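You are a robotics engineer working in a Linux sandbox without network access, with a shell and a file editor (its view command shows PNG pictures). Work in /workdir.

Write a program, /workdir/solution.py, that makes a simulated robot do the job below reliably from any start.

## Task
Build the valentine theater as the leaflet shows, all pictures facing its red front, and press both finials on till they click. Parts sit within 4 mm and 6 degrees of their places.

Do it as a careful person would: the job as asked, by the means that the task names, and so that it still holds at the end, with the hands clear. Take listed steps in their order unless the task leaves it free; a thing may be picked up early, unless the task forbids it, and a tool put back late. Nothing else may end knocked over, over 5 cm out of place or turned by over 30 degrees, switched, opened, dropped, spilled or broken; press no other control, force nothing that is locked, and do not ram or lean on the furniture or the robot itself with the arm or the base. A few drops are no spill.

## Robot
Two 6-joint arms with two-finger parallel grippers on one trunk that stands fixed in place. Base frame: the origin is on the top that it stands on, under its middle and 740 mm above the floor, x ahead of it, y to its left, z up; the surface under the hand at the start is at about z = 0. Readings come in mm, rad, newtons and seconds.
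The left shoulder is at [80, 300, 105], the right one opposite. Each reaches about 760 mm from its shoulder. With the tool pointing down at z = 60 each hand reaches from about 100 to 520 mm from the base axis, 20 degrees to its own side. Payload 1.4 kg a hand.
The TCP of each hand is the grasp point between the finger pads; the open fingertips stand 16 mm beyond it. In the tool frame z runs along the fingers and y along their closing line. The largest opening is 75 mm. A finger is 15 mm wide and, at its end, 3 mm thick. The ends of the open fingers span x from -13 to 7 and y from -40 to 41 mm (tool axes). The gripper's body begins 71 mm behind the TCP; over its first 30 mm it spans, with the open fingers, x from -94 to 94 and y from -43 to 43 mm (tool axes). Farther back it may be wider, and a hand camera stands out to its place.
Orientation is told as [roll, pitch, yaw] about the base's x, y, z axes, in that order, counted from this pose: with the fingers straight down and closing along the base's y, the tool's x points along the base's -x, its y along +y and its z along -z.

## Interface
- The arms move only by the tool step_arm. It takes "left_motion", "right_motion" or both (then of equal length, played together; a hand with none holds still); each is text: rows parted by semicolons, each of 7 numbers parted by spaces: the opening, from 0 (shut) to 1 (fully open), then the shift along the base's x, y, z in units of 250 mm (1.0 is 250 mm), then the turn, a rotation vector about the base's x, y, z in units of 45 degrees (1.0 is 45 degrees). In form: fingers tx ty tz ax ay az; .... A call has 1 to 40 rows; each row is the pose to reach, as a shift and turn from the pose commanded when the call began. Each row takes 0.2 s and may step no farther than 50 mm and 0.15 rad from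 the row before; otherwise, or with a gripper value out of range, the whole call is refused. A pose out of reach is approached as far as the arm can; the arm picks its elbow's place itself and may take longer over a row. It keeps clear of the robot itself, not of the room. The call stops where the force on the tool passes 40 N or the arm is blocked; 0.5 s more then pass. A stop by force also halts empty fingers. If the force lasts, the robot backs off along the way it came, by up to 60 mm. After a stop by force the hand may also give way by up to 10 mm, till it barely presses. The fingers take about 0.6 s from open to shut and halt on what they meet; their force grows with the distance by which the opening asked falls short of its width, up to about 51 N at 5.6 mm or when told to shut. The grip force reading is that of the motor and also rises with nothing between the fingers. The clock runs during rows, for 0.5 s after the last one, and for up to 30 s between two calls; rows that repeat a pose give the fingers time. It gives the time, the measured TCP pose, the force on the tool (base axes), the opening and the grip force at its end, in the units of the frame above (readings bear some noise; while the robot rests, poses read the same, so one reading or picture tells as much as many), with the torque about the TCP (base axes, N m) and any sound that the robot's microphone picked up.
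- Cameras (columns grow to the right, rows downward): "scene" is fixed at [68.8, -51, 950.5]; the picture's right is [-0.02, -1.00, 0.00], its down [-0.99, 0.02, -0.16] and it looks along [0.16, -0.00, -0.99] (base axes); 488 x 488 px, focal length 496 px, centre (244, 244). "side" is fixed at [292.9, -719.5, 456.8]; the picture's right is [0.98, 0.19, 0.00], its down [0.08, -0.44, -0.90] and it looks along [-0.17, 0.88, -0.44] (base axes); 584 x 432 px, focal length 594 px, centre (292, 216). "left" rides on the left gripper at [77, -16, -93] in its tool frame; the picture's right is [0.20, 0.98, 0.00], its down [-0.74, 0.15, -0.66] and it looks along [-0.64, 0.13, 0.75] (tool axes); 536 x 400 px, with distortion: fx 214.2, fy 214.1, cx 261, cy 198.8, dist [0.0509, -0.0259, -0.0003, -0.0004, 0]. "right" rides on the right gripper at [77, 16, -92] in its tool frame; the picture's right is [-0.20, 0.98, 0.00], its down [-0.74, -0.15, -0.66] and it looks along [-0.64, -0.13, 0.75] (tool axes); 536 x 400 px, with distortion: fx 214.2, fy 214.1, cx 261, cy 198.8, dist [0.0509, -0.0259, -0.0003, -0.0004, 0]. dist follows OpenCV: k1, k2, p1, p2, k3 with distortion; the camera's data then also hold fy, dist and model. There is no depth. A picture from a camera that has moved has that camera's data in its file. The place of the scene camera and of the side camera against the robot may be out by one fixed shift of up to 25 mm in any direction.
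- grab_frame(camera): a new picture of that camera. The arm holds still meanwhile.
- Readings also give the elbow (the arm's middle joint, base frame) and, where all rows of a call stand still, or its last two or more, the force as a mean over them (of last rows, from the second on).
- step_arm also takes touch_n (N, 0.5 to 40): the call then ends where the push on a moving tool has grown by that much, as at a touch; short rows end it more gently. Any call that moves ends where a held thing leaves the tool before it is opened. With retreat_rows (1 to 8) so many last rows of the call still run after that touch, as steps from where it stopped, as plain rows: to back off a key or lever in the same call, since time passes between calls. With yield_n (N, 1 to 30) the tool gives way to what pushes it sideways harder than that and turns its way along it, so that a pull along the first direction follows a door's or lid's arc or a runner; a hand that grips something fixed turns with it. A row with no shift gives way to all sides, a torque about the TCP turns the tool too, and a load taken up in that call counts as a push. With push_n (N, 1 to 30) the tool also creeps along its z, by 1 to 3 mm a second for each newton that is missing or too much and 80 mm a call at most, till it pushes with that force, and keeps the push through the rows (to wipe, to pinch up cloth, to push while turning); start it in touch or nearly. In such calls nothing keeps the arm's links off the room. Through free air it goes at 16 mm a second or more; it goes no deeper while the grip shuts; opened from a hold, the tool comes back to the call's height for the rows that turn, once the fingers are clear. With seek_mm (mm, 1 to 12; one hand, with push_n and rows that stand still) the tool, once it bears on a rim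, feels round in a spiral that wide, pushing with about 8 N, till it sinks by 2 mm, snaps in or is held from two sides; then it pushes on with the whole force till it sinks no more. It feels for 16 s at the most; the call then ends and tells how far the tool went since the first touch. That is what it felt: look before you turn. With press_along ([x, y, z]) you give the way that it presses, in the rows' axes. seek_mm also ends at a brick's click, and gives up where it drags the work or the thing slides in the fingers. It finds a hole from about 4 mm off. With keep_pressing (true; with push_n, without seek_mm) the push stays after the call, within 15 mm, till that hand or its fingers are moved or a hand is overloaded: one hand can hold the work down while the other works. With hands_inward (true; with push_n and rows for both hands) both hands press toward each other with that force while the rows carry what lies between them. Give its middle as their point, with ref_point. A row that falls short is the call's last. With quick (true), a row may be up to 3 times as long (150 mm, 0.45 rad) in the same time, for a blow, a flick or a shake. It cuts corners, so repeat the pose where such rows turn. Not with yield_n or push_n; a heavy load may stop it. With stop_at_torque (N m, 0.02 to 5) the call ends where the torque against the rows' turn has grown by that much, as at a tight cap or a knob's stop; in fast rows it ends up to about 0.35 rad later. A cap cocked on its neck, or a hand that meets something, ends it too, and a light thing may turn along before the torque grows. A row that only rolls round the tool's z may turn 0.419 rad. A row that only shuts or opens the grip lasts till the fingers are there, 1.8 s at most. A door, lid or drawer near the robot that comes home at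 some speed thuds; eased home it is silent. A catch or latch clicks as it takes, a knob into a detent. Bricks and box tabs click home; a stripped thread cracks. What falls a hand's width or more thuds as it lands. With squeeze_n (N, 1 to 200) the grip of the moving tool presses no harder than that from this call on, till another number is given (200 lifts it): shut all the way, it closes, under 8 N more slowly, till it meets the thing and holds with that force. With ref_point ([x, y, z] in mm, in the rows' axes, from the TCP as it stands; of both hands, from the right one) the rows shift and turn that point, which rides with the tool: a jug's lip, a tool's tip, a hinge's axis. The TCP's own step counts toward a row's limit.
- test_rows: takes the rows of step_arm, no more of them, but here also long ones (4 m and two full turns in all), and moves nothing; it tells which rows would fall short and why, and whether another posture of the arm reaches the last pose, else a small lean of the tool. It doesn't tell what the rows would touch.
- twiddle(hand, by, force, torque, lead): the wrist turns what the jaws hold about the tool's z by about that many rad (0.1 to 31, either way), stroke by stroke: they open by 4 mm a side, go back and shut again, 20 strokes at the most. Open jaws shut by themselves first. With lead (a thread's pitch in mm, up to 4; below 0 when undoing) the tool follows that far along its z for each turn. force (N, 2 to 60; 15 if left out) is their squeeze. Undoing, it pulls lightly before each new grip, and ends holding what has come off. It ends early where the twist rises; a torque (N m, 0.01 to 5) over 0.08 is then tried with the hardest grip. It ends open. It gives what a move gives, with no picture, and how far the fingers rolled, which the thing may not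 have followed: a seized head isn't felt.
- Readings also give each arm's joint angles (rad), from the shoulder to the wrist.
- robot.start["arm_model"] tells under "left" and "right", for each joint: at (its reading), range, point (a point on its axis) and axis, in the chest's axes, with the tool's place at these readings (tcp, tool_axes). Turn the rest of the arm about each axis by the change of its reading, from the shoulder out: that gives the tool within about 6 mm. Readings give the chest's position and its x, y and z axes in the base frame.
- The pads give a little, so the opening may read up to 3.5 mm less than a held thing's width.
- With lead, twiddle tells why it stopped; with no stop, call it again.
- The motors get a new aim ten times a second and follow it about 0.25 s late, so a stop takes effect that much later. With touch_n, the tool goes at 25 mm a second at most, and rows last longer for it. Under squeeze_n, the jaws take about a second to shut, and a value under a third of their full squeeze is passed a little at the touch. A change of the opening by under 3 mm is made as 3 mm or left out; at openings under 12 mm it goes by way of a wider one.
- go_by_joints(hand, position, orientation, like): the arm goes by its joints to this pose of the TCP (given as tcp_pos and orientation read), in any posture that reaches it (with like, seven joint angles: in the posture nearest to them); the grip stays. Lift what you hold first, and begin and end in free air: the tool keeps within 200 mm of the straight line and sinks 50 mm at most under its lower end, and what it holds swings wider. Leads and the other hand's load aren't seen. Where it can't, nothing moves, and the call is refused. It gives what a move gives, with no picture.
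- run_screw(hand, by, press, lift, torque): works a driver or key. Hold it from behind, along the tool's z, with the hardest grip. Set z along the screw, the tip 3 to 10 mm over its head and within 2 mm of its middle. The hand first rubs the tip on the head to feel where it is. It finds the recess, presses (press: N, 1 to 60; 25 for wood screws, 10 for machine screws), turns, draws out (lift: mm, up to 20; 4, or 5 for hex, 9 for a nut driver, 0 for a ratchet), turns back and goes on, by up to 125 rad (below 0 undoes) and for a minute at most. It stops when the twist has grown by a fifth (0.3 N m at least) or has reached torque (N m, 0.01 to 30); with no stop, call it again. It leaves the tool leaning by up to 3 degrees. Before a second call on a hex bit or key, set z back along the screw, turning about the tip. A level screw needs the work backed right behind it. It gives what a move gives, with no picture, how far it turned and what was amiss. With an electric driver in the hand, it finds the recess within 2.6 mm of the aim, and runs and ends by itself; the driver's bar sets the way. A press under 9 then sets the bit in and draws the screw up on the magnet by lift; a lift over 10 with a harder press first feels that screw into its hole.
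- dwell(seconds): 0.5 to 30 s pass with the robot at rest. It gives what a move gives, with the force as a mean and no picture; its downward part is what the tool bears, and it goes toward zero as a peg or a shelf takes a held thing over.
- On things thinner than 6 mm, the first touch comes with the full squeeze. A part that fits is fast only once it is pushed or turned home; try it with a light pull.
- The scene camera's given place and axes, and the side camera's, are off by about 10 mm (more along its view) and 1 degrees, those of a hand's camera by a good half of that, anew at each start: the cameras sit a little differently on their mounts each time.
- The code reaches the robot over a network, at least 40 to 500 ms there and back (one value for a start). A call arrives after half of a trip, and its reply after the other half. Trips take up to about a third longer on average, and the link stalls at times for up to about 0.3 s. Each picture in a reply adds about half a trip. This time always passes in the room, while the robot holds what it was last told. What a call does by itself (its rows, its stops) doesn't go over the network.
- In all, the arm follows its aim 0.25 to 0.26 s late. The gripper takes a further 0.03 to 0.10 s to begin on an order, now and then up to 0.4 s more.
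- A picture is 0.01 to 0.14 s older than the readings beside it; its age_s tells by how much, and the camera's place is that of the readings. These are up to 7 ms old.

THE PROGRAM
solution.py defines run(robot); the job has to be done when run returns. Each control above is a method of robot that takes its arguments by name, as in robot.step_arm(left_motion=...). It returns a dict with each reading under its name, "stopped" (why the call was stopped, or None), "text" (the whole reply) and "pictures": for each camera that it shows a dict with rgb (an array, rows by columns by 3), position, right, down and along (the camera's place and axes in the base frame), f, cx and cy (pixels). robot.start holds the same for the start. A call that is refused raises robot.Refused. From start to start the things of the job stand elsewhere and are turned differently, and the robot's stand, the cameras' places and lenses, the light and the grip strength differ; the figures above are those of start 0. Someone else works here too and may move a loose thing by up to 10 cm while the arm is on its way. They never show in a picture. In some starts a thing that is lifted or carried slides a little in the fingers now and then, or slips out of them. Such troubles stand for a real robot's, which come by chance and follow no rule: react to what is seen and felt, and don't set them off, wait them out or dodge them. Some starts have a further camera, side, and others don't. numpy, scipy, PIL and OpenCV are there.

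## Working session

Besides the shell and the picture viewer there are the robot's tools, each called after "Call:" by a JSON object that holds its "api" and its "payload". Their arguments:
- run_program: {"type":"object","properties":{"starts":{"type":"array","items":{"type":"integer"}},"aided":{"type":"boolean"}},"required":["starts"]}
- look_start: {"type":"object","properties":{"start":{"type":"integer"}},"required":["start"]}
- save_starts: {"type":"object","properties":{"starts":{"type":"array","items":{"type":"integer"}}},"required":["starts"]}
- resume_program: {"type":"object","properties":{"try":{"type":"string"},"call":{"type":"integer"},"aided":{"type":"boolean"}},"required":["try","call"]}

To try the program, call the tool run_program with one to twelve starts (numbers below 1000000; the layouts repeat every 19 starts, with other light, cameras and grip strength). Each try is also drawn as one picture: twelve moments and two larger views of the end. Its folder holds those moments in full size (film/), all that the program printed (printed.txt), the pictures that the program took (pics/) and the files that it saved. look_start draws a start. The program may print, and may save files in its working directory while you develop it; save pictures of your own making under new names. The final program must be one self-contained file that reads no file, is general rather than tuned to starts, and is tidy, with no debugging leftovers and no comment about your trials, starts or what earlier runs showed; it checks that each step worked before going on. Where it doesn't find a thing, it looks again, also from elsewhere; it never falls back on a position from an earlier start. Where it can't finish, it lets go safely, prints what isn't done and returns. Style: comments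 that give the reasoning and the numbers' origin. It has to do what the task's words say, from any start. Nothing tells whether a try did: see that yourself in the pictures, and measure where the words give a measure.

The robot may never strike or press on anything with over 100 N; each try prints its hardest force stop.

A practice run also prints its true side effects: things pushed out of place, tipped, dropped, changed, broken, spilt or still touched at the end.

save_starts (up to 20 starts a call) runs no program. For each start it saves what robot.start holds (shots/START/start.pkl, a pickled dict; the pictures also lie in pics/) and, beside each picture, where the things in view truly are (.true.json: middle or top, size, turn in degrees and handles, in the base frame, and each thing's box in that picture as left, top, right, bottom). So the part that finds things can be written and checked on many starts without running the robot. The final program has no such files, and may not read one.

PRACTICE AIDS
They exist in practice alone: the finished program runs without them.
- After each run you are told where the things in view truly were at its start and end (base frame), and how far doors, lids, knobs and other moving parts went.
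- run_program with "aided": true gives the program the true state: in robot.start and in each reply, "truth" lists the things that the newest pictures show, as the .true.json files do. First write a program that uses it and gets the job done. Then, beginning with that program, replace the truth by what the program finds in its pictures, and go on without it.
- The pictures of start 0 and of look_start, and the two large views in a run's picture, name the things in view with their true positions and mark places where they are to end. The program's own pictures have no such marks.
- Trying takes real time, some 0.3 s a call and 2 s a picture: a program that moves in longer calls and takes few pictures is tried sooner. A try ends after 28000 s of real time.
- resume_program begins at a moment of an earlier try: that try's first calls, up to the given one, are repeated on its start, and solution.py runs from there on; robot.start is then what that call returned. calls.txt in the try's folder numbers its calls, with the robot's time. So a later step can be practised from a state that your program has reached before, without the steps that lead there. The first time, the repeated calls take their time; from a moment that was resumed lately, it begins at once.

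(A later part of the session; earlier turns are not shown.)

```bash
cd /workdir; cat src/c_vision.py src/d_arm.py
```

```text
# ---------------------------------------------------------------- pictures
# Picture points (uv) are counted from the optical centre and free of distortion, until pixels are read.

class View:
    """One picture, and where its camera is believed to be (T: the axes right, down and along)."""

    def __init__(self, name, picture):
        self.name = name
        self.image = np.ascontiguousarray(picture['rgb'], np.float32) / 128
        self.f = np.array([picture['f'], picture.get('fy', picture['f'])], float)
        self.centre = np.array([picture['cx'], picture['cy']], float) - 0.5
        self.dist = np.array(picture.get('dist', np.zeros(5)), float)
        U, _, V = np.linalg.svd(np.array([picture['right'], picture['down'], picture['along']], float).T)
        self.T = pose(U @ V, picture['position'])

    def project(self, points):
        local = (np.asarray(points, float) - self.T[:3, 3]) @ self.T[:3, :3]
        return local[..., :2] / np.maximum(local[..., 2:], 1e-3) * self.f, local[..., 2]

    def pixels(self, uv):
        x, y = uv[..., 0] / self.f[0], uv[..., 1] / self.f[1]
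        k1, k2, p1, p2, k3 = self.dist[:5]
        r2 = np.minimum(x * x + y * y, 2.9)  # beyond the picture's corners the polynomial would fold back
        gain = 1 + r2 * (k1 + r2 * (k2 + r2 * k3))
        return np.stack([x * gain + 2 * p1 * x * y + p2 * (r2 + 2 * x * x),
                         y * gain + 2 * p2 * x * y + p1 * (r2 + 2 * y * y)], -1) * self.f + self.centre

    def inside(self, uv, rim=1):
        p = self.pixels(uv)
        return ((p > rim) & (p < np.array(self.image.shape[1::-1]) - 1 - rim)).all(-1)

    def read(self, uv):
        p = self.pixels(uv).astype(np.float32)
        return cv2.remap(self.image, p[..., 0], p[..., 1], cv2.INTER_LINEAR, borderMode=cv2.BORDER_REPLICATE)


def cast(view, uv, bodies):
    """Depth, colour and the body's number (-1: nothing, -2: unpainted) along the rays through uv.
    bodies: name -> (solids, pose)."""
    rays = np.c_[uv / view.f, np.ones(len(uv))] @ view.T[:3, :3].T
    depth, owner = np.full(len(uv), np.inf), np.full(len(uv), -1)
    colour = np.tile(np.array(COLOURS['room'], float), (len(uv), 1))
    u, v = np.ascontiguousarray(uv.T)
    for number, (solids, T) in enumerate(bodies.values()):
        eye = (view.T[:3, 3] - T[:3, 3]) @ T[:3, :3]
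        for solid in solids:
            corners, z = view.project(apply(T, solid.points))
            if z.max() < 5:
                continue
            low, high = corners.min(0), corners.max(0)
            i = np.flatnonzero((u >= low[0]) & (u <= high[0]) & (v >= low[1]) & (v <= high[1]) | (z.min() < 5))
            if not len(i):
                continue
            normals = solid.normals @ T[:3, :3].T
            slope = rays[i] @ normals.T
            facing = slope < -1e-9
            reach = -(solid.normals @ eye + solid.offsets) / np.where(facing, slope, np.maximum(slope, 1e-9))
            entries = np.where(facing, reach, -np.inf)
            face, entry = entries.argmax(1), entries.max(1)
            hit = (entry > 5) & (entry < np.where(facing, np.inf, reach).min(1)) & (entry < depth[i])
            depth[i[hit]], owner[i[hit]] = entry[hit], (number if solid.painted else -2)
            colour[i[hit]] = (solid.colours * (0.7 + 0.3 * normals[:, 2:]))[face[hit]]  # the light comes from above
    return depth, colour, owner


HALF = 10  # a profile across an edge has this many half-pixel steps to each side
WINDOW = np.exp(-0.5 * ((np.arange(2 * HALF - 1) - HALF + 1) / 4.8) ** 2).astype(np.float32)


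class Edges:
    """Points on the edges of the named bodies that should show in a view, each with the colour steps that the
    model expects across it."""

    def __init__(self, view, bodies, names, spacing=6.0):
        self.view = view
        A, B, body = self.segments(view, bodies, names)
        (a, za), (b, zb) = view.project(A), view.project(B)
        length = np.linalg.norm(b - a, axis=1)
        count = np.where(length > 1.5, np.maximum(1, length // spacing), 0).astype(int)
        line = np.repeat(np.arange(len(a)), count)
        s = (np.arange(len(line)) - np.repeat(np.cumsum(count) - count, count) + 0.5) / count[line]
        uv = a[line] + (b - a)[line] * s[:, None]
        s = s * za[line] / (s * za[line] + (1 - s) * zb[line])  # the same share, in space
        z = za[line] + (zb - za)[line] * s
        across = (b - a)[line, ::-1] * [-1, 1] / length[line, None]
        i = np.flatnonzero(view.inside(uv, 4))
        depth = cast(view, np.r_[uv[i] + 0.02 * across[i], uv[i] - 0.02 * across[i]], bodies)[0]
        i = i[depth.reshape(2, -1).max(0) > z[i] - 0.4]
        steps = (np.arange(2 * HALF) - HALF + 0.5) / 2
        depth, colour, owner = cast(view, (uv[i, None] + across[i, None] * steps[:, None]).reshape(-1, 2), bodies)
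        depth, owner = depth.reshape(-1, 2 * HALF), owner.reshape(-1, 2 * HALF)
        jumps = np.diff(np.log(colour + 25).reshape(-1, 2 * HALF, 3), axis=1)
        # Leave out edges without contrast, and those that run close behind another thing's outline.
        behind = ((owner != body[line[i], None]) & (depth < z[i, None] - 4))[:, HALF - 5:HALF + 5].any(1)
        keep = (np.linalg.norm(jumps[:, HALF - 1], axis=1) > 0.13) & ~(owner == -2).any(1) & ~behind
        i = i[keep]
        self.uv, self.across, self.line, self.z = uv[i], across[i], line[i], z[i]
        self.body = np.array(list(bodies))[body[self.line]]
        self.points = A[self.line] + (B - A)[self.line] * s[i, None]
        template = gaussian_filter1d(jumps[keep], 2.0, axis=1, mode='constant')  # the lenses blur by about a pixel
        self.template = template / np.sqrt((template ** 2).sum(2) @ WINDOW)[:, None, None]
        # How many pixels each point goes across its edge for a millimetre along each axis.
        self.pull = np.c_[self.across * view.f, -(self.across * self.uv).sum(1)] / self.z[:, None] @ view.T[:3, :3].T

    @staticmethod
    def segments(view, bodies, names):
        """The ends and body numbers of the edges that face the camera, cut off 30 mm before it."""
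        rows = [np.zeros((0, 7))]
        for number, (name, (solids, T)) in enumerate(bodies.items()):
            eye = (view.T[:3, 3] - T[:3, 3]) @ T[:3, :3]
            for solid in solids if name in names else ():
                shown = (solid.normals @ eye + solid.offsets > 0)[solid.edges[:, 2:]].sum(1)
                ends = apply(T, solid.points)[solid.edges[shown == 1 if solid.smooth else shown >= 1, :2]]
                rows.append(np.c_[ends.reshape(-1, 6), np.full(len(ends), number)])
        rows = np.concatenate(rows)
        rows = rows[np.maximum(view.project(rows[:, :3])[1], view.project(rows[:, 3:6])[1]) > 31]
        A, B = rows[:, :3], rows[:, 3:6]
        za, zb = view.project(A)[1][:, None], view.project(B)[1][:, None]
        cut = A + (B - A) * (30 - za) / (zb - za + 1e-9)
        return np.where(za < 30, cut, A), np.where(zb < 30, cut, B), rows[:, 6].astype(int)

    def moves(self, origin):
        """How far each point goes across its edge for a twist about origin."""
        return np.c_[self.pull, np.cross(self.points - origin, self.pull)]

    def match(self, reach):
        """Finds, up to reach pixels to either side of each point, the places that look like its edge."""
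        k = self.middle = int(2 * reach) + 2
        steps = (np.arange(2 * (HALF + k)) - HALF - k + 0.5) / 2
        line = self.uv[:, None] + self.across[:, None] * steps[:, None]
        along = self.across[:, None, ::-1] * [1, -1]
        real = sum(self.view.read(line + along * o) for o in range(-2, 3)) / 5
        level = gaussian_filter1d(real, 4.0, axis=1)[:, HALF:HALF + 2 * k + 1] + 0.2
        real = gaussian_filter1d(np.diff(real, axis=1), 1.2, axis=1)
        windows = np.lib.stride_tricks.sliding_window_view
        dots = np.einsum('nsck,nkc->nsc', windows(real, len(WINDOW), axis=1), (self.template * WINDOW[:, None]).astype(np.float32))
        energy = (windows(real ** 2, len(WINDOW), axis=1) @ WINDOW / level ** 2).sum(2)
        # The likeness is taken on relative steps, which light and colour cast don't change; the place on the
        # plain ones, which don't draw it toward the dark side.
        likeness = (dots / level).sum(2) / np.sqrt(energy + 0.06 ** 2) * self.view.inside(line[:, HALF:HALF + 2 * k + 1])
        d = dots.sum(2)
        before, here, after = d[:, :-2], d[:, 1:-1], d[:, 2:]
        self.merit = np.pad((here > before) & (here >= after), ((0, 0), (1, 1))) * (likeness > 0.35) * likeness ** 2
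        self.offset = np.tile((np.arange(2 * k + 1) - k) / 2, (len(d), 1))
        self.offset[:, 1:-1] += np.clip(0.25 * (after - before) / np.maximum(2 * here - before - after, 1e-6), -0.25, 0.25)

    def pick(self, expected, width):
        """Each point's best match within about width of the expected offset: its offset, and its merit (0 to 1)."""
        merit = self.merit * np.exp(-0.5 * ((self.offset - expected[:, None]) / width) ** 2)
        return self.offset[np.arange(len(merit)), merit.argmax(1)], merit.max(1)

    def search(self, i, J, start, cov, rng):
        """The change of state, likely under cov, that lays most of the points i on matching edges.  J tells how
        the state moves them, start their offsets so far.  Random guesses, ever closer round the best ones."""
        values, vectors = np.linalg.eigh(cov)
        L = vectors * np.sqrt(np.maximum(values, 0))
        _, sizes, V = np.linalg.svd(J @ L / math.sqrt(len(J)), full_matrices=False)
        sizes = sizes[:int(np.clip((sizes > 0.4).sum(), 1, 8))]
        L = L @ V[:len(sizes)].T
        guesses = np.r_[np.zeros((1, len(sizes))), 1.2 * rng.normal(size=(3000, len(sizes)))]
        width = max(1.0, 0.22 * sizes[0])
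        every = slice(None, None, 1 + len(i) // 400)
        for _ in range(6):
            table = gaussian_filter1d(self.merit[i[every]], 2 * width, axis=1, mode='constant') * 5 * width
            table -= table.mean(1, keepdims=True)
            column = np.rint(2 * (guesses @ (J[every] @ L).T + start[every])).astype(int) + self.middle
            gain = table[np.arange(len(table)), np.clip(column, 0, 2 * self.middle)].mean(1) - 0.003 * (guesses ** 2).sum(1)
            guesses = np.repeat(guesses[np.argsort(-gain)[:24]], 40, 0)
            guesses[1:] += rng.normal(size=guesses[1:].shape) * np.minimum(0.5 * width / sizes, 0.6)
            width = max(0.8, 0.7 * width)
        return L @ guesses[0]


def overhead(view, z, xs, ys, step):
    """The picture redrawn as a map of the level z; rows go along x and columns along y."""
    X, Y = np.meshgrid(np.arange(*xs, step), np.arange(*ys, step), indexing='ij')
    uv, depth = view.project(np.stack([X, Y, np.full(X.shape, z)], -1))
    return view.read(uv) * (view.inside(uv) & (depth > 0))[..., None], X, Y


def red_plates(view, z, size, xs, ys, count):
    """The poses, best first, at which a level red plate of this size may lie at the height z."""
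    image, X, Y = overhead(view, z, xs, ys, 3.0)
    r, g, b = np.moveaxis(image + 0.05, -1, 0)
    red = np.clip((r / np.maximum(g, b) - 1.4) / 0.4, 0, 1).astype(np.float32)  # the paint has 2, wood 1.25
    u, v = np.meshgrid(*[np.arange(-135, 136, 3.0)] * 2, indexing='ij')
    best, turn = np.full(red.shape, -1.0), np.zeros(red.shape)
    for degrees in range(-90, 90, 3):
        c, s = math.cos(degrees * DEG), math.sin(degrees * DEG)
        out = np.maximum(np.abs(c * u + s * v) - size[0] / 2, np.abs(c * v - s * u) - size[1] / 2)
        plate, rim = out < 0, (out > 3) & (out < 18)
        score = cv2.filter2D(red, -1, (plate / plate.sum() - rim / rim.sum()).astype(np.float32), borderType=cv2.BORDER_CONSTANT)
        turn[score > best] = degrees
        best = np.maximum(best, score)
    found = []
    while len(found) < count and best.max() > 0.25:
        i = np.unravel_index(best.argmax(), best.shape)
        found.append(pose(rz(turn[i]), (X[i], Y[i], 0)))
        best[np.hypot(X - X[i], Y - Y[i]) < 45] = 0
    return found




def hue(rgb):
    """What is left of a colour without its brightness."""
    logs = np.log(np.asarray(rgb, np.float32) + 12)
    return logs - logs.mean(-1, keepdims=True)


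def locate(views, bodies, solids, colour, rests, middle, radius, step):
    """Where within radius of middle a loose thing lies, told by its colour: the pose that covers most of that
    colour and least of the bare ground, and how much of it is so covered (-1 to 1).  rests are the poses it can
    lie in; bodies(camera) gives all else, which may hide it or have its colour."""
    z = apply(rests[0], np.concatenate([solid.points for solid in solids]))[:, 2].mean()
    rim = int(max(np.abs(solid.points).max() for solid in solids) * 1.7 / step) + 2
    n = int(radius / step) + rim
    scores = np.zeros((len(rests), 2 * n + 1, 2 * n + 1), np.float32)
    for view in views:
        image, X, Y = overhead(view, z, *[(c - n * step, c + (n + 0.5) * step) for c in middle[:2]], step)
        others = bodies(view.name)
        _, expected, owner = cast(view, view.project(np.c_[X.ravel(), Y.ravel(), np.full(X.size, z)])[0], others)
        ground = np.isin(owner, [k for k, name in enumerate(others) if name in ('board', 'room')]).reshape(X.shape) & image.any(-1)
        if ground.sum() < 100:
            continue
        expected = hue(expected).reshape(image.shape)
        change, wanted = hue(128 * image) - expected, hue(COLOURS[colour]) - expected
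        change -= np.median(change[ground], axis=0)  # the camera's colour cast
        share = (change * wanted).sum(-1) / np.maximum((wanted ** 2).sum(-1), 1e-3)
        astray = np.linalg.norm(change - share[..., None] * wanted, axis=-1) > 0.2
        evidence = (np.clip(4 * share - 1.4, -1, 1) * ~astray * ground).astype(np.float32)
        evidence = cv2.morphologyEx(evidence, cv2.MORPH_CLOSE, np.ones((1 + 2 * int(4 / step),) * 2)) * ground  # fills glints
        eye = view.T[:3, 3] - (*middle[:2], 0)
        for k, rest in enumerate(rests):
            outline = np.zeros((2 * rim + 1,) * 2, np.float32)
            for solid in solids:
                rays = apply(rest, solid.points) - eye
                flat = (eye[:2] + rays[:, :2] * (z - eye[2]) / np.minimum(rays[:, 2:], -1)) / step + rim
                cv2.fillConvexPoly(outline, cv2.convexHull(np.rint(16 * flat[:, ::-1]).astype(np.int32)), 1, shift=4)
            area = outline.sum() if k == 0 else area
            scores[k] += cv2.filter2D(evidence, -1, outline, borderType=cv2.BORDER_CONSTANT) / area / len(views)
    scores = scores[:, rim:-rim, rim:-rim]
    k, i, j = np.unravel_index(scores.argmax(), scores.shape)
    return shift(middle[0] + (i + rim - n) * step, middle[1] + (j + rim - n) * step, 0) @ rests[k], float(scores.max())
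# ---------------------------------------------------------------- an arm's geometry
# From robot.start["arm_model"].  Angles are counted as on the right arm, the fifth from its middle.

UPPER_ARM, FOREARM, CROOK, WRIST, TOOL = 264.0, 252.24, 0.2402, 73.9, np.array([43.9, 0.0, 166.5])
# The elbow is kept from straightening, where the robot's own solver gives up.
LIMITS = np.array([(-2.4, 2.4), (-1.2, 2.05), (0.48, 2.9), (-1.535, 1.535), (-1.535, 1.535), (-2.059, 2.059)])
SIDE = dict(left=1, right=-1)
OTHER = dict(left='right', right='left')
FIRST_JOINT = {hand: shift(60, 300 * side, 105) for hand, side in SIDE.items()}  # in the robot's base frame


def spin(axis, angles):
    R = np.zeros(np.shape(angles) + (3, 3))
    i, j = (axis + 1) % 3, (axis + 2) % 3
    R[..., axis, axis] = 1
    R[..., i, i] = R[..., j, j] = np.cos(angles)
    R[..., j, i], R[..., i, j] = np.sin(angles), -np.sin(angles)
    return R


class Links:
    """The places of an arm's joints for the angles q (one set, or a row of them); base is its first joint's pose."""

    def __init__(self, base, q):
        self.swing = base[:3, :3] @ spin(2, q[..., 0])
        self.upper = self.swing @ spin(1, q[..., 1])
        self.fore = self.swing @ spin(1, q[..., 1] + q[..., 2] - CROOK)
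        self.last = self.swing @ spin(1, q[..., 1] + q[..., 2] + q[..., 3])
        self.R = self.last @ spin(0, q[..., 4]) @ spin(2, q[..., 5])
        self.shoulder = base[:3, 3] + 20 * self.swing[..., 0]
        self.elbow = self.shoulder + UPPER_ARM * self.upper[..., 2]
        self.wrist = self.elbow + FOREARM * self.fore[..., 2]
        self.knuckle = self.wrist + WRIST * self.last[..., 2]
        self.tcp = self.knuckle + self.R @ TOOL
        self.pivots = (base[:3, 3], self.shoulder, self.elbow, self.wrist, self.knuckle, self.knuckle)
        self.axes = (base[:3, 2], *[self.swing[..., 1]] * 3, self.last[..., 0], self.R[..., 2])

    def tool(self):
        return pose(self.R, self.tcp)

    def jacobian(self):
        return np.r_[np.cross(self.axes, self.tcp - np.array(self.pivots)).T, np.array(self.axes).T]

    def sag(self):
        """How far each joint gives under the arm's weight, beyond what its motor reads (rad)."""
        kilos = np.array([1.3, 1.2, 0.45, 0.4, 0.7])
        middles = np.array([(self.shoulder + self.elbow) / 2, 0.45 * self.elbow + 0.55 * self.wrist,
                            (self.wrist + self.knuckle) / 2, self.knuckle + 15 * self.R[:, 2], self.knuckle + 75 * self.R[:, 2]])
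        levers = [kilos[k:] @ (middles[k:] - self.pivots[k + 1]) for k in range(5)]
        torques = 0.00981 * (np.cross(levers, (0, 0, -1)) * self.axes[1:]).sum(1)
        return np.r_[0, torques * (0.0007, 0.001, 0.0045, 0.0125, 0)]  # rad for each N m, fitted to camera poses


def solve(base, T):
    """The joint angles that put the tool at T.  Out of reach, the elbow comes out straight, beyond its limit."""
    T = inv(base) @ T
    x, y, z = T[:3, 3] - T[:3, :3] @ TOOL
    swing = math.atan2(y, x)
    R = spin(2, -swing) @ T[:3, :3]
    pitch = (math.atan2(R[0, 2], R[2, 2]) + math.pi / 2) % (2 * math.pi) - math.pi / 2
    out, up = math.hypot(x, y) - 20 - WRIST * math.sin(pitch), z - WRIST * math.cos(pitch)
    bend = math.acos(min(1, max(-1, (out ** 2 + up ** 2 - UPPER_ARM ** 2 - FOREARM ** 2) / (2 * UPPER_ARM * FOREARM))))
    lean = math.atan2(out, up) - math.atan2(FOREARM * math.sin(bend), UPPER_ARM + FOREARM * math.cos(bend))
    return np.array([swing, lean, bend + CROOK, pitch - lean - bend - CROOK,
                     math.asin(min(1, max(-1, -R[1, 2]))), math.atan2(R[1, 0], R[1, 1])])


def leeway(q):
    """The least distance of any joint from its limits (rad)."""
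    return float(np.minimum(q - LIMITS[:, 0], LIMITS[:, 1] - q).min())


LINK_BOXES = dict(upper=((-45, 45), (-45, 45), (-60, UPPER_ARM + 45)), fore=((-75, 35), (-42, 42), (-40, FOREARM + 40)),
                  last=((-85, 36), (-36, 36), (-36, WRIST + 36)))
LINK_SOLIDS = {link: [box(*ranges, None)] for link, ranges in LINK_BOXES.items()}
```

```bash
cd /workdir; cat src/e_belief.py src/f_space.py
```

```text
# ---------------------------------------------------------------- what is known, and how well

SLACK = spread(0.6, 0.13)  # what the model of an arm's errors leaves unexplained in a new posture


class Belief:
    """A Kalman filter.  Each entry has six degrees of freedom, and is a pose or a list of six numbers:
    a thing's or a fixed camera's pose (a held part's in the tool frame), and for each hand its base, the
    offsets of its joints, its camera's mount and its slack (a twist of the tool)."""

    def __init__(self):
        self.value, self.span, self.cov = {}, {}, np.zeros((0, 0))
        self.holder = {}  # part -> the hand that it rides with
        self.angles, self.opening, self.play = {}, {}, dict(left=0.0, right=0.0)
        self.rng = np.random.default_rng(0)

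    def set(self, name, value, cov):
        """Starts an entry afresh, unrelated to the others."""
        if name not in self.span:
            self.span[name] = slice(len(self.cov), len(self.cov) + 6)
            self.cov = np.pad(self.cov, (0, 6))
        s = self.span[name]
        self.value[name] = np.array(value, float)
        self.cov[s, :] = self.cov[:, s] = 0
        self.cov[s, s] = cov

    def loosen(self, name, cov):
        self.cov[self.span[name], self.span[name]] += cov

    def changed(self, values, change):
        return {name: (nudge if v.ndim == 2 else np.add)(v, change[self.span[name]]) for name, v in values.items()}

    def read_arm(self, hand, angles, opening):
        """Takes a hand's new readings.  Its slack is kept over a short way and forgotten over a long one."""
        step = angles - self.angles.get(hand, angles)
        self.angles[hand], self.opening[hand] = angles, opening
        self.play[hand] = float(np.clip(self.play[hand] - 0.5 * step[0], -0.0013, 0.0013))  # the first joint's backlash
        if hand + ' slack' in self.span:
            kept, s = math.exp(-norm(step) / 0.35), self.span[hand + ' slack']
            self.value[hand + ' slack'] *= kept
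            self.cov[s, :] *= kept
            self.cov[:, s] *= kept
            self.cov[s, s] += (1 - kept ** 2) * SLACK

    def error(self, hand, angles):
        """By how much the true angles exceed the read ones."""
        return self.value[hand + ' joints'] + Links(self.value[hand + ' base'], angles).sag() + np.eye(6)[0] * self.play[hand]

    def links(self, hand):
        return Links(self.value[hand + ' base'], self.angles[hand] + self.error(hand, self.angles[hand]))

    def tool(self, hand):
        return nudge(self.links(hand).tool(), self.value[hand + ' slack'])

    def angles_for(self, hand, T):
        """The angles that the motors read when the tool truly is at T."""
        q = solve(self.value[hand + ' base'], T)
        return q - self.error(hand, q - self.value[hand + ' joints'])

    def rider(self, name):
        """The hand that a part or a camera rides with, if any."""
        return self.holder.get(name) or next((hand for hand in SIDE if name == hand + ' camera'), None)

    def pose(self, name):
        hand = self.rider(name)
        return self.tool(hand) @ self.value[name] if hand else self.value[name]

    def tool_rows(self, hand):
        """How the state twists the tool."""
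        rows, links = np.zeros((6, len(self.cov))), self.links(hand)
        rows[:, self.span[hand + ' base']] = carry(links.tcp - self.value[hand + ' base'][:3, 3])
        rows[:, self.span[hand + ' joints']] = links.jacobian()
        rows[:, self.span[hand + ' slack']] = np.eye(6)
        return rows

    def rows(self, name):
        """How the state twists a thing or a camera."""
        rows, hand = np.zeros((6, len(self.cov))), self.rider(name)
        R = self.tool(hand)[:3, :3] if hand else np.eye(3)
        rows[:, self.span[name]] = both(R)
        return rows + carry(R @ self.value[name][:3, 3]) @ self.tool_rows(hand) if hand else rows

    def doubt(self, name):
        rows = self.rows(name)
        return rows @ self.cov @ rows.T

    def hand_over(self, part, hand, cov):
        """From now on the part rides with this hand, or with none; cov is its doubt in the board's axes."""
        T = self.pose(part)
        self.holder.pop(part, None)
        if hand:
            self.holder[part] = hand
            tool = self.tool(hand)
            T, cov = inv(tool) @ T, both(tool[:3, :3].T) @ cov @ both(tool[:3, :3])
        self.set(part, T, cov)

    def things(self):
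        return [name for name in SHAPES if name in self.value]

    def bodies(self, camera):
        """All that this camera may see: name -> (solids, pose)."""
        bodies = {name: (SHAPES[name].solids, self.pose(name)) for name in self.things()}
        for hand in SIDE:
            if hand + ' base' in self.value:
                links, tool = self.links(hand), self.tool(hand)
                for side in (-1, 1):
                    bodies[f'{hand} finger {side}'] = (FINGERS[side], tool @ shift(0, side * self.opening[hand] / 2, 0))
                bodies[hand + ' palm'] = (PALM if camera == hand + ' camera' else PALM + STALK, tool)
                for link, start in (('upper', links.shoulder), ('fore', links.elbow), ('last', links.wrist)):
                    bodies[f'{hand} {link}'] = (LINK_SOLIDS[link], pose(getattr(links, link), start))
        return bodies

    def edges(self, view, names):
        """The named things' edges in a view, and how the state moves each of their points."""
        view.T = self.pose(view.name)
        bodies = self.bodies(view.name)
        E = Edges(view, bodies, names)
        J = -E.moves(view.T[:3, 3]) @ self.rows(view.name)
        for name in set(E.body):
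            if name in self.span:
                moves = E.moves(bodies[name][1][:3, 3])[E.body == name] @ self.rows(name)
            else:  # a finger
                hand = name.split()[0]
                moves = E.moves(self.tool(hand)[:3, 3])[E.body == name] @ self.tool_rows(hand)
            J[E.body == name] += moves
        # A point is good to 0.45 px; the points of one edge share 0.2 px and 0.12 mm of bias besides.
        E.weight = 1 / (0.45 ** 2 + np.bincount(E.line)[E.line] * (0.2 ** 2 + (0.12 * view.f[0] / E.z) ** 2))
        return E, J

    @staticmethod
    def refine(sets, change, mean, cov, widths):
        """Gauss-Newton from change on, under the prior (mean, cov).  sets: edges, their rows, the points to use."""
        for width in widths:
            H, pull = np.zeros(cov.shape), np.zeros(len(cov))
            for E, J, used in sets:
                offset, merit = E.pick(J @ change, width)
                weighted = J.T * (merit * E.weight * used)
                H, pull = H + weighted @ J, pull + weighted @ (offset - J @ mean)
            after = np.linalg.solve(np.eye(len(cov)) + cov @ H, cov)
            change = mean + after @ pull
        return change, (after + after.T) / 2

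    def catch(self, views, names, unsure):
        """A first, wide-reaching fit: in each view the camera by the things that are known well, then each
        unsure thing by itself.  Gives the change of state and leaves the filter as it was."""
        before, cov, total = self.value, self.cov, np.zeros(len(self.cov))
        for view in views:
            E, J = self.edges(view, names)
            doubt = np.sqrt(((J @ cov) * J).sum(1))
            if len(doubt) < 8 or np.percentile(doubt, 98) < 1.0:
                continue
            E.match(np.clip(3 * np.percentile(doubt, 98), 5, 45))
            change = np.zeros(len(cov))
            for used in [~np.isin(E.body, unsure)] + [E.body == name for name in unsure]:
                i = np.flatnonzero(used)
                if len(i) < 8:
                    continue
                guess = change
                if np.percentile(((J[i] @ cov) * J[i]).sum(1), 90) > 1:
                    guess = change + E.search(i, J[i], J[i] @ change, cov, self.rng)
                guess, after = self.refine([(E, J, used)], guess, change, cov, (1.5, 1.0))
                if E.pick(J @ guess, 1.5)[1][i].mean() > 0.3:
                    change, cov = guess, 0.97 * after + 0.03 * cov * (np.abs(J @ guess).max() > 8)
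            total += change
            self.value = self.changed(before, total)
        self.value = before
        return total

    def see(self, views, unsure=(), names=None):
        """Learns from pictures that were taken with nothing moving.  Gives, for each thing and each camera, how
        well its edges were met (0 to 1; a right fit has over 0.5) and how many points told so."""
        names = names or self.things()
        before, total = self.value, self.catch(views, names, unsure)
        for _ in range(4):
            self.value = self.changed(before, total)
            sets = [(E, J) for E, J in (self.edges(view, names) for view in views) if len(J)]
            for E, J in sets:
                E.match(3)
            change, cov = self.refine([(E, J, 1) for E, J in sets], 0 * total, -total, self.cov, (1.6, 1.2, 0.9, 0.8))
            total = total + change
            if all(np.percentile(np.abs(J @ change), 97) < 0.8 for E, J in sets):
                break
        self.value, self.cov = self.changed(before, total), cov
        merits = {name: [] for name in [*names, *[view.name for view in views]]}
        for E, J in sets:
            merit = E.pick(J @ change, 1.0)[1]
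            merits[E.view.name] += list(merit)
            for name in set(E.body):
                merits[name] += list(merit[E.body == name])
        return {name: (float(np.mean(m)) if m else 0.0, len(m)) for name, m in merits.items()}



# ---------------------------------------------------------------- keeping clear

REACH = np.array([400, 400, 350, 220, 170, 100])  # about how many mm of the hand a radian of each joint moves


def hand_balls(hand, opening):
    """Balls (x, y, z, radius) that cover a hand, in its tool frame."""
    finger = np.c_[FINGER_CLOUD + (0, opening / 2, 0), np.zeros(len(FINGER_CLOUD))]
    return np.r_[finger, finger * (1, -1, 1, 1), PALM_BALLS, [(80, -16 * SIDE[hand], -110, 27)]]


def hand_boxes(hand, opening):
    """Boxes that cover a hand, in its tool frame."""
    cuts = (15.5, 5, -5, -14, -23, -32, -42, -52, -62)
    back, outer = (np.interp(-np.array(cuts[1:]), -FINGER[:, 0], FINGER[:, k]) for k in (1, 4))
    y = -16 * SIDE[hand]
    return [((x, 7), (-w - opening / 2, w + opening / 2), (z1, z0)) for x, w, z0, z1 in zip(back, outer, cuts, cuts[1:])] + [
        ((-95, 8), (-48, 48), (-92, -59)), ((-95, -10), (-33, 33), (-205, -92)), ((-10, 60), (-25, 25), (-136, -104)),
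        ((56, 104), (y - 24, y + 24), (-134, -86))]


class Blocks:
    """A set of boxes, each given as (pose, ranges)."""

    def __init__(self, boxes):
        ranges = np.array([ranges for _, ranges in boxes], float)
        self.axes = np.concatenate([T[:3, :3] for T, _ in boxes], 1).astype(np.float32)
        self.middles = (np.array([T[:3, 3] @ T[:3, :3] for T, _ in boxes]) + ranges.mean(2)).ravel().astype(np.float32)
        self.halves = (np.diff(ranges).ravel() / 2).astype(np.float32)

    def distance(self, points):
        """From each point to the nearest box."""
        out = np.maximum(np.abs(points.reshape(-1, 3).astype(np.float32) @ self.axes - self.middles) - self.halves, 0) ** 2
        return np.sqrt((out[:, 0::3] + out[:, 1::3] + out[:, 2::3]).min(1)).reshape(points.shape[:-1])


class Space:
    """The room that one arm has, with this opening and with the load (points in the tool frame) in its hand.
    Things named in without are left out, and so is the other arm if it is named there."""

    def __init__(self, belief, hand, opening, load=None, without=(), more=()):
        self.belief, self.hand, self.base = belief, hand, belief.value[hand + ' base']
        self.balls = hand_balls(hand, opening)
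        if load is not None:
            self.balls = np.r_[self.balls, np.c_[load, np.zeros(len(load))]]
        other = OTHER[hand]
        boxes = [(belief.pose(name), ranges) for name in belief.things() for ranges in SHAPES[name].boxes
                 if name not in without and belief.holder.get(name) != hand]
        boxes += [belief.mast, (belief.value[other + ' base'], ((-65, 65), (-65, 65), (-105, 50))), *more]
        if other not in without:
            links = belief.links(other)
            boxes += [(belief.tool(other), ranges) for ranges in hand_boxes(other, belief.opening[other])]
            boxes += [(pose(getattr(links, link), start), LINK_BOXES[link])
                      for link, start in (('upper', links.shoulder), ('fore', links.elbow), ('last', links.wrist))]
        self.blocks = Blocks(boxes)
        self.own = Blocks([(np.eye(4), LINK_BOXES['upper'])]), Blocks([(self.base, ((-65, 65), (-65, 65), (-105, 50)))])

    def clearance(self, Q):
        """The least distance to anything, for each row of true joint angles."""
        L = Links(self.base, np.atleast_2d(Q))
        hand = L.tcp[:, None] + self.balls[:, :3] @ L.R.transpose(0, 2, 1)
        arm = np.stack([L.knuckle, L.knuckle - 55 * L.last[..., 0], (L.shoulder + L.elbow) / 2]
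                       + [L.elbow + (L.wrist - L.elbow) * share for share in (0, 0.25, 0.5, 0.75, 1)], 1)
        near = np.minimum.reduce([self.blocks.distance(hand), self.own[1].distance(hand),
                                  self.own[0].distance((hand - L.shoulder[:, None]) @ L.upper)])
        return np.minimum((near - self.balls[:, 3]).min(1), self.blocks.distance(arm).min(1) - 48)

    def rating(self, tools):
        """How well the arm can take these tool poses: the least leeway of its joints, and the least clearance."""
        Q = np.array([solve(self.base, T) for T in tools])
        free = min(leeway(q - self.belief.value[self.hand + ' joints']) for q in Q)
        return free, float(self.clearance(Q).min()) if free > 0 else 0.0

    def route(self, start, goal, margin):
        """Joint angles (as read) to go through from start to goal, or None.  Two trees grow toward each other.
        Near either end, where the hand is among things, it is enough not to come closer than it is there."""
        offset = self.belief.error(self.hand, goal) / 2 + self.belief.error(self.hand, start) / 2
        ends, rng = np.array([start, goal]), self.belief.rng
        least = 0.75 * self.clearance(ends + offset)

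        def free(a, b):
            """How far from a to b the way is clear, as a share."""
            shares = np.linspace(0, 1, 2 + int(norm((b - a) * REACH) / 9))[1:]
            for k in range(0, len(shares), 12):
                Q = a + (b - a) * shares[k:k + 12, None]
                needed = np.minimum(margin, (least + 0.1 * np.linalg.norm((Q[:, None] - ends) * REACH, axis=2)).min(1))
                bad = np.flatnonzero(self.clearance(Q + offset) < needed)
                if len(bad):
                    return max(0, k + bad[0] - 1) / len(shares)
            return 1.0

        def grow(tree, toward):
            nearest = min(tree, key=lambda way: norm((way[-1] - toward) * REACH))
            share = free(nearest[-1], toward)
            if share > 0:
                tree.append(nearest + [nearest[-1] + (toward - nearest[-1]) * share])
            return share

        trees = [[start]], [[goal]]
        way = [start, goal] if free(start, goal) == 1 else None
        for k in range(0 if way else 600):
            first, second = trees[k % 2], trees[1 - k % 2]
            near = first[rng.integers(len(first))][-1]
            if k % 3 == 0:  # upward is where there most often is room
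                toward = solve(self.base, nudge(Links(self.base, near).tool(), np.r_[rng.normal((0, 0, 90), 40), rng.normal(0, 0.15, 3)]))
            else:
                toward = near + (second[0][0] - near) * rng.uniform(0, 0.6) + rng.normal(size=6) * rng.uniform(0.05, 0.5)
            if grow(first, np.clip(toward, LIMITS[:, 0] + 0.04, LIMITS[:, 1] - 0.04)) > 0 and grow(second, first[-1][-1]) == 1:
                way = trees[0][-1] + trees[1][-1][-2::-1]
                break
        if way is None:
            return None
        short = [way.pop(0)]
        while way:
            k = next(k for k in range(len(way) - 1, -1, -1) if k == 0 or free(short[-1], way[k]) == 1)
            short, way = short + [way[k]], way[k + 1:]
        return short
```

```bash
cd /workdir; cat src/g_hands.py src/h_survey.py src/i_eyes.py
```

```text
# ---------------------------------------------------------------- moving and looking

class Trouble(Exception):
    """A step didn't work."""


ROW = np.r_[[250.0] * 3, [45 * DEG] * 3]  # the units of step_arm's rows
OPEN = 75.0


class Hands:
    """Moves the hands to true poses in the board's frame, and keeps the belief up to date."""

    def __init__(self, robot, belief):
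        self.robot, self.belief = robot, belief
        self.reading, self.reply = {}, None
        self.note(robot.start)
        self.aim = dict(self.reading)  # what the next call's rows count from, in the terms of the readings
        self.grip = dict(left=OPEN, right=OPEN)
        self.lenses = {hand: View(hand + ' camera', robot.start['pictures'][hand]) for hand in SIDE}

    def note(self, reply):
        self.reply = reply
        for hand in SIDE:
            R = Rotation.from_euler('xyz', reply[hand + '_orientation']).as_matrix() @ DOWN
            self.reading[hand] = pose(R, reply[hand + '_tcp_pos'])
            self.belief.read_arm(hand, solve(FIRST_JOINT[hand], self.reading[hand]), reply[hand + '_gripper_width'])

    def play(self, hand, aims, **options):
        """Commands these poses, one a row.  Tells whether all rows were run."""
        for k in range(0, len(aims), 40):
            rows = [(self.grip[hand] / OPEN, *gap(T, self.aim[hand]) / ROW) for T in aims[k:k + 40]]
            text = '; '.join(' '.join(f'{v:.5f}' for v in row) for row in rows)
            self.note(self.robot.step_arm(**{hand + '_motion': text}, **options))
            self.aim[hand] = aims[k:k + 40][-1]
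            if self.reply['stopped'] or any('out of reach' in key for key in self.reply):
                self.aim[hand] = self.reading[hand]
                return False
        return True

    def as_read(self, hand, T):
        """What the readings say when the tool truly is at T."""
        return Links(FIRST_JOINT[hand], self.belief.angles_for(hand, nudge(T, -self.belief.value[hand + ' slack']))).tool()

    def line(self, hand, tools, step=6.0):
        """Aims along straight lines from the present aim through these true poses, about step mm a row."""
        aims = [self.aim[hand]]
        for T in tools:
            start = aims[-1]
            twist = gap(self.as_read(hand, T), start)
            count = 1 + int(max(norm(twist[:3]), 300 * norm(twist[3:])) / step)
            aims += [nudge(start, twist * (k + 1) / count) for k in range(count)]
        return aims[1:]

    def slide(self, hand, *tools, step=6.0, **options):
        """Goes straight through free air.  The arm comes to rest a little off its aim; counting the next rows
        from where it is, not from that aim, makes up for it."""
        done = self.play(hand, self.line(hand, tools, step), **options)
        self.aim[hand] = self.reading[hand]
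        if not done:
            raise Trouble(f'the {hand} hand was stopped: {self.reply["stopped"] or "out of reach"}')

    def settle(self, hand, T, mm=0.4, degrees=0.3, tries=4):
        """Works the tool to T against the joints' friction."""
        for _ in range(tries):
            off = gap(T, self.belief.tool(hand))
            if norm(off[:3]) < mm and norm(off[3:]) < degrees * DEG:
                break
            self.slide(hand, T)

    def space(self, hand, **more):
        """The room for this hand as it is now, with what it holds."""
        held = [apply(self.belief.value[part], SHAPES[part].cloud) for part, holder in self.belief.holder.items() if holder == hand]
        return Space(self.belief, hand, max(self.belief.opening[hand], self.grip[hand]), held[0] if held else None, **more)

    def way(self, hand, T, margin=16.0, **more):
        return self.space(hand, **more).route(self.belief.angles[hand], self.belief.angles_for(hand, T), margin)

    def travel(self, hand, T, **more):
        """Goes round whatever is in the way."""
        way = self.way(hand, T, **more) or self.way(hand, T, **dict(more, margin=8.0))
        if way is None:
            raise Trouble(f'no free way for the {hand} hand')
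        aims = []
        for a, b in zip(way, way[1:]):
            # Each stretch starts and ends slowly, so that the arm, which trails its aim, cuts no corner.
            L = Links(FIRST_JOINT[hand], np.linspace(a, b, 21))
            length = max(np.linalg.norm(np.diff(L.tcp, axis=0), axis=1).max() / 42, np.linalg.norm(np.diff(L.R, axis=0), axis=(1, 2)).max() / 0.185)
            count = int(20 * length * math.pi / 2) + 2
            aims += [Links(FIRST_JOINT[hand], a + (b - a) * (1 - math.cos(math.pi * (k + 1) / count)) / 2).tool() for k in range(count)]
        done = self.play(hand, aims)
        self.aim[hand] = self.reading[hand]
        if not done:
            raise Trouble(f'the {hand} hand was stopped on its way: {self.reply["stopped"] or "out of reach"}')

    def fingers(self, hand, opening, **options):
        self.grip[hand] = opening
        self.play(hand, [self.aim[hand]] * 3, **options)
        return self.belief.opening[hand]

    def view(self, camera):
        picture = self.robot.grab_frame(camera=camera)['pictures'][camera]
        return View(camera + ' camera', picture)

# ---------------------------------------------------------------- finding the kit

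def packed():
    """Where the kit's board holds each thing, with the doubt of that.  The holders leave the cards room to
    lean, and the walls room to shift; the roof and the finials are loose, and are searched for."""
    upright = spread((1.5, 1.5, 0.2), (0.3, 1.0, 0.5))
    kit = dict(board=(np.eye(4), spread(0, 0)), room=(np.eye(4), spread(0, 0)), leaflet=(LEAFLET, spread(0, 0)),
               stage=(np.eye(4), spread((1, 1, 0.1), (0.03, 0.03, 0.3))),
               wall_a=(shift(72, 150, BOARD_TOP), spread((1.5, 0.8, 0.2), (0.5, 0.2, 0.5))),
               wall_b=(shift(72, 230, BOARD_TOP), spread((1.5, 0.8, 0.2), (0.5, 0.2, 0.5))),
               cat=(shift(-100, -187.1, BOARD_TOP), upright), heart=(shift(-100, -262, BOARD_TOP), upright))
    for colour, x in RACK.items():
        kit[colour] = pose(ry(-1.5), (x, -195, BOARD_TOP)), spread((0.6, 1.5, 0.2), (0.2, 2.0, 0.3))
    return kit


def find_board(belief, start):
    """Lays the kit's model over the scene camera's first picture.  The stage's red front (33 x 164) tells
    roughly where it is; of several red patches the one is taken at which the rest of the kit fits, too."""
    view = View('scene camera', start['pictures']['scene'])
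    told, best = view.T, None
    for front in red_plates(view, STAGE_TOP, (33, 164), (40, 620), (-480, 480), 4):
        view.T = told
        for name, (T, cov) in packed().items():
            belief.set(name, T, cov)
        board = front @ shift(69, 0, 0)
        # Tilting this camera about the board changes its picture little, shifting it much.
        T = inv(board) @ told
        belief.set('scene camera', T, carry(T[:3, 3]) @ spread((5, 5, 20), (1.2, 1.2, 2.5)) @ carry(T[:3, 3]).T)
        fit = belief.see([view], names=['board', 'stage', 'wall_a', 'wall_b', *CARDS])['scene camera']
        if best is None or fit[0] > best[0]:
            best = fit[0], dict(belief.value), belief.cov.copy()
        if fit[0] > 0.45:
            break
    if best is None or best[0] < 0.25:
        raise Trouble('the theater kit is not in sight')
    _, belief.value, belief.cov = best
    # The camera's told tilt is off by about a degree, which is worse than knowing that the table is level.
    T = belief.value['scene camera']
    R = rz(heading(T @ inv(told)))
    origin = pose(R, (*(T[:3, 3] - R @ told[:3, 3])[:2], 0))
    foot, head = apply(origin, (-50, 0, 0)), T[:3, 3]
    up = (head - foot) / norm(head - foot)
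    belief.mast = pose(rot(np.cross((0, 0, 1), up)), foot), ((-50, 50), (-50, 50), (0, norm(head - foot)))
    # The figures below are the means and spreads of the arms' errors, as fitted to many camera poses.
    for hand in SIDE:
        belief.set(hand + ' base', origin @ FIRST_JOINT[hand] @ pose(rot((0, -0.02, 0)), (0, 0, -1.6)),
                   spread((16, 16, 2), (0.25, 0.3, 1.3)))
        belief.set(hand + ' joints', (0, 0.008, -0.004, 0, 0, 0.014), np.diag(np.array([0.001, 0.007, 0.007, 0.033, 0.02, 0.016]) ** 2))
        belief.set(hand + ' slack', np.zeros(6), SLACK)
        tool = pose(Rotation.from_euler('xyz', start[hand + '_orientation']).as_matrix() @ DOWN, start[hand + '_tcp_pos'])
        mount = inv(tool) @ View(hand, start['pictures'][hand]).T
        belief.set(hand + ' camera', shift(-3, 0, 4) @ mount, spread(7, 0.9))
    return origin

class Eyes:
    """Chooses where to look from, and looks."""

    def __init__(self, hands):
        self.hands, self.belief = hands, hands.belief

    def look(self, *cameras, unsure=(), names=None):
        return self.belief.see([self.hands.view(camera) for camera in cameras], unsure, names)

    def vantages(self, hand, target, distance, margin, count, more=()):
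        """Tool poses from which the hand's camera has the target before it, clear of the fingers."""
        belief, rng, found = self.belief, self.belief.rng, []
        space, eye = self.hands.space(hand, more=more), belief.value[hand + ' camera'][:3, 3]
        x, y = (target - belief.value[hand + ' base'][:3, 3])[:2]
        for _ in range(1500):
            R = rz(math.atan2(y, x) / DEG + rng.normal(0, 35)) @ ry(rng.uniform(-80, 15)) @ rx(rng.normal(0, 10)) @ DOWN
            sight = R @ (rng.uniform(-0.9, -0.3), rng.normal(0, 0.2), 1)
            T = pose(R, target - sight / norm(sight) * rng.uniform(*distance) - R @ eye)
            free, clear = space.rating([T])
            if free > 0.12 and clear > margin:
                found.append(T)
                if len(found) == count:
                    break
        return found

    def doubt_after(self, hand, T, names, rows):
        """The variance that would be left in rows(belief) after a look from the tool pose T."""
        trial = copy.deepcopy(self.belief)
        trial.read_arm(hand, trial.angles_for(hand, T), trial.opening[hand])
        E, J = trial.edges(self.hands.lenses[hand], names)
        cov = np.linalg.solve(np.eye(len(trial.cov)) + trial.cov @ (J.T * (0.6 * E.weight)) @ J, trial.cov)
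        return float(np.trace(rows(trial) @ cov @ rows(trial).T))

    def watch(self, hand, target, names, rows, distance=(120, 220), margin=25, more=()):
        """Takes the hand to where its camera tells most about rows(belief).  Tells whether there is such a place."""
        places = self.vantages(hand, np.array(target, float), distance, margin, 14, more)
        for T in sorted(places, key=lambda T: self.doubt_after(hand, T, names, rows))[:3]:
            if self.hands.way(hand, T):
                self.hands.travel(hand, T)
                return True
        return False

    def rise(self, hand):
        """From the start, where the fingers may hang between the walls, straight up; the arm gets no higher
        than 170 mm unless it also tilts the tool."""
        hands, start = self.hands, self.hands.reading[hand]
        aims = [pose(ry(-np.interp(z, (150, 170, 300), (0, 10, 45))) @ start[:3, :3], (*start[:2, 3], z))
                for z in np.linspace(start[2, 3], 300, 16)[1:]]
        hands.play(hand, aims)
        hands.aim[hand] = hands.reading[hand]

    def calibrate(self, hand):
        """Learns the camera's mount from the fingers' outlines, and the arm's errors from views of the kit."""
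        belief, fingers, good = self.belief, [f'{hand} finger {side}' for side in (-1, 1)], 0
        for attempt in range(9):
            # Until a first view has fitted, the arm's place is unsure by some 20 mm, so it keeps far off.
            target = np.array((0, SIDE[hand] * (0, -70, 90, -20)[good], 30.0))
            places = self.vantages(hand, target, (190, 300) if good else (270, 360), 30 if good else 60, 12)
            steep = [T for T in places if T[2, 2] < -0.85] or places
            places = places if good > 1 else steep  # with the fingers before the light board
            places.sort(key=lambda T: -norm(belief.angles_for(hand, T) - belief.angles[hand]) * (good > 0))
            place = next((T for T in places if self.hands.way(hand, T)), None)
            if place is None:
                continue
            self.hands.grip[hand] = (OPEN, 25, 50, OPEN)[good]
            self.hands.travel(hand, place, margin=25 if good else 50)
            view, before = self.hands.view(hand), (belief.value, belief.cov.copy())
            met = belief.see([view], names=fingers)[view.name][0], belief.see([view])[view.name][0]
            if min(met) > 0.42:
                good += 1
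            else:
                belief.value, belief.cov = before
            if good == 4:
                return
        if good < 2:
            raise Trouble(f"the {hand} hand's camera doesn't make out the kit")
```

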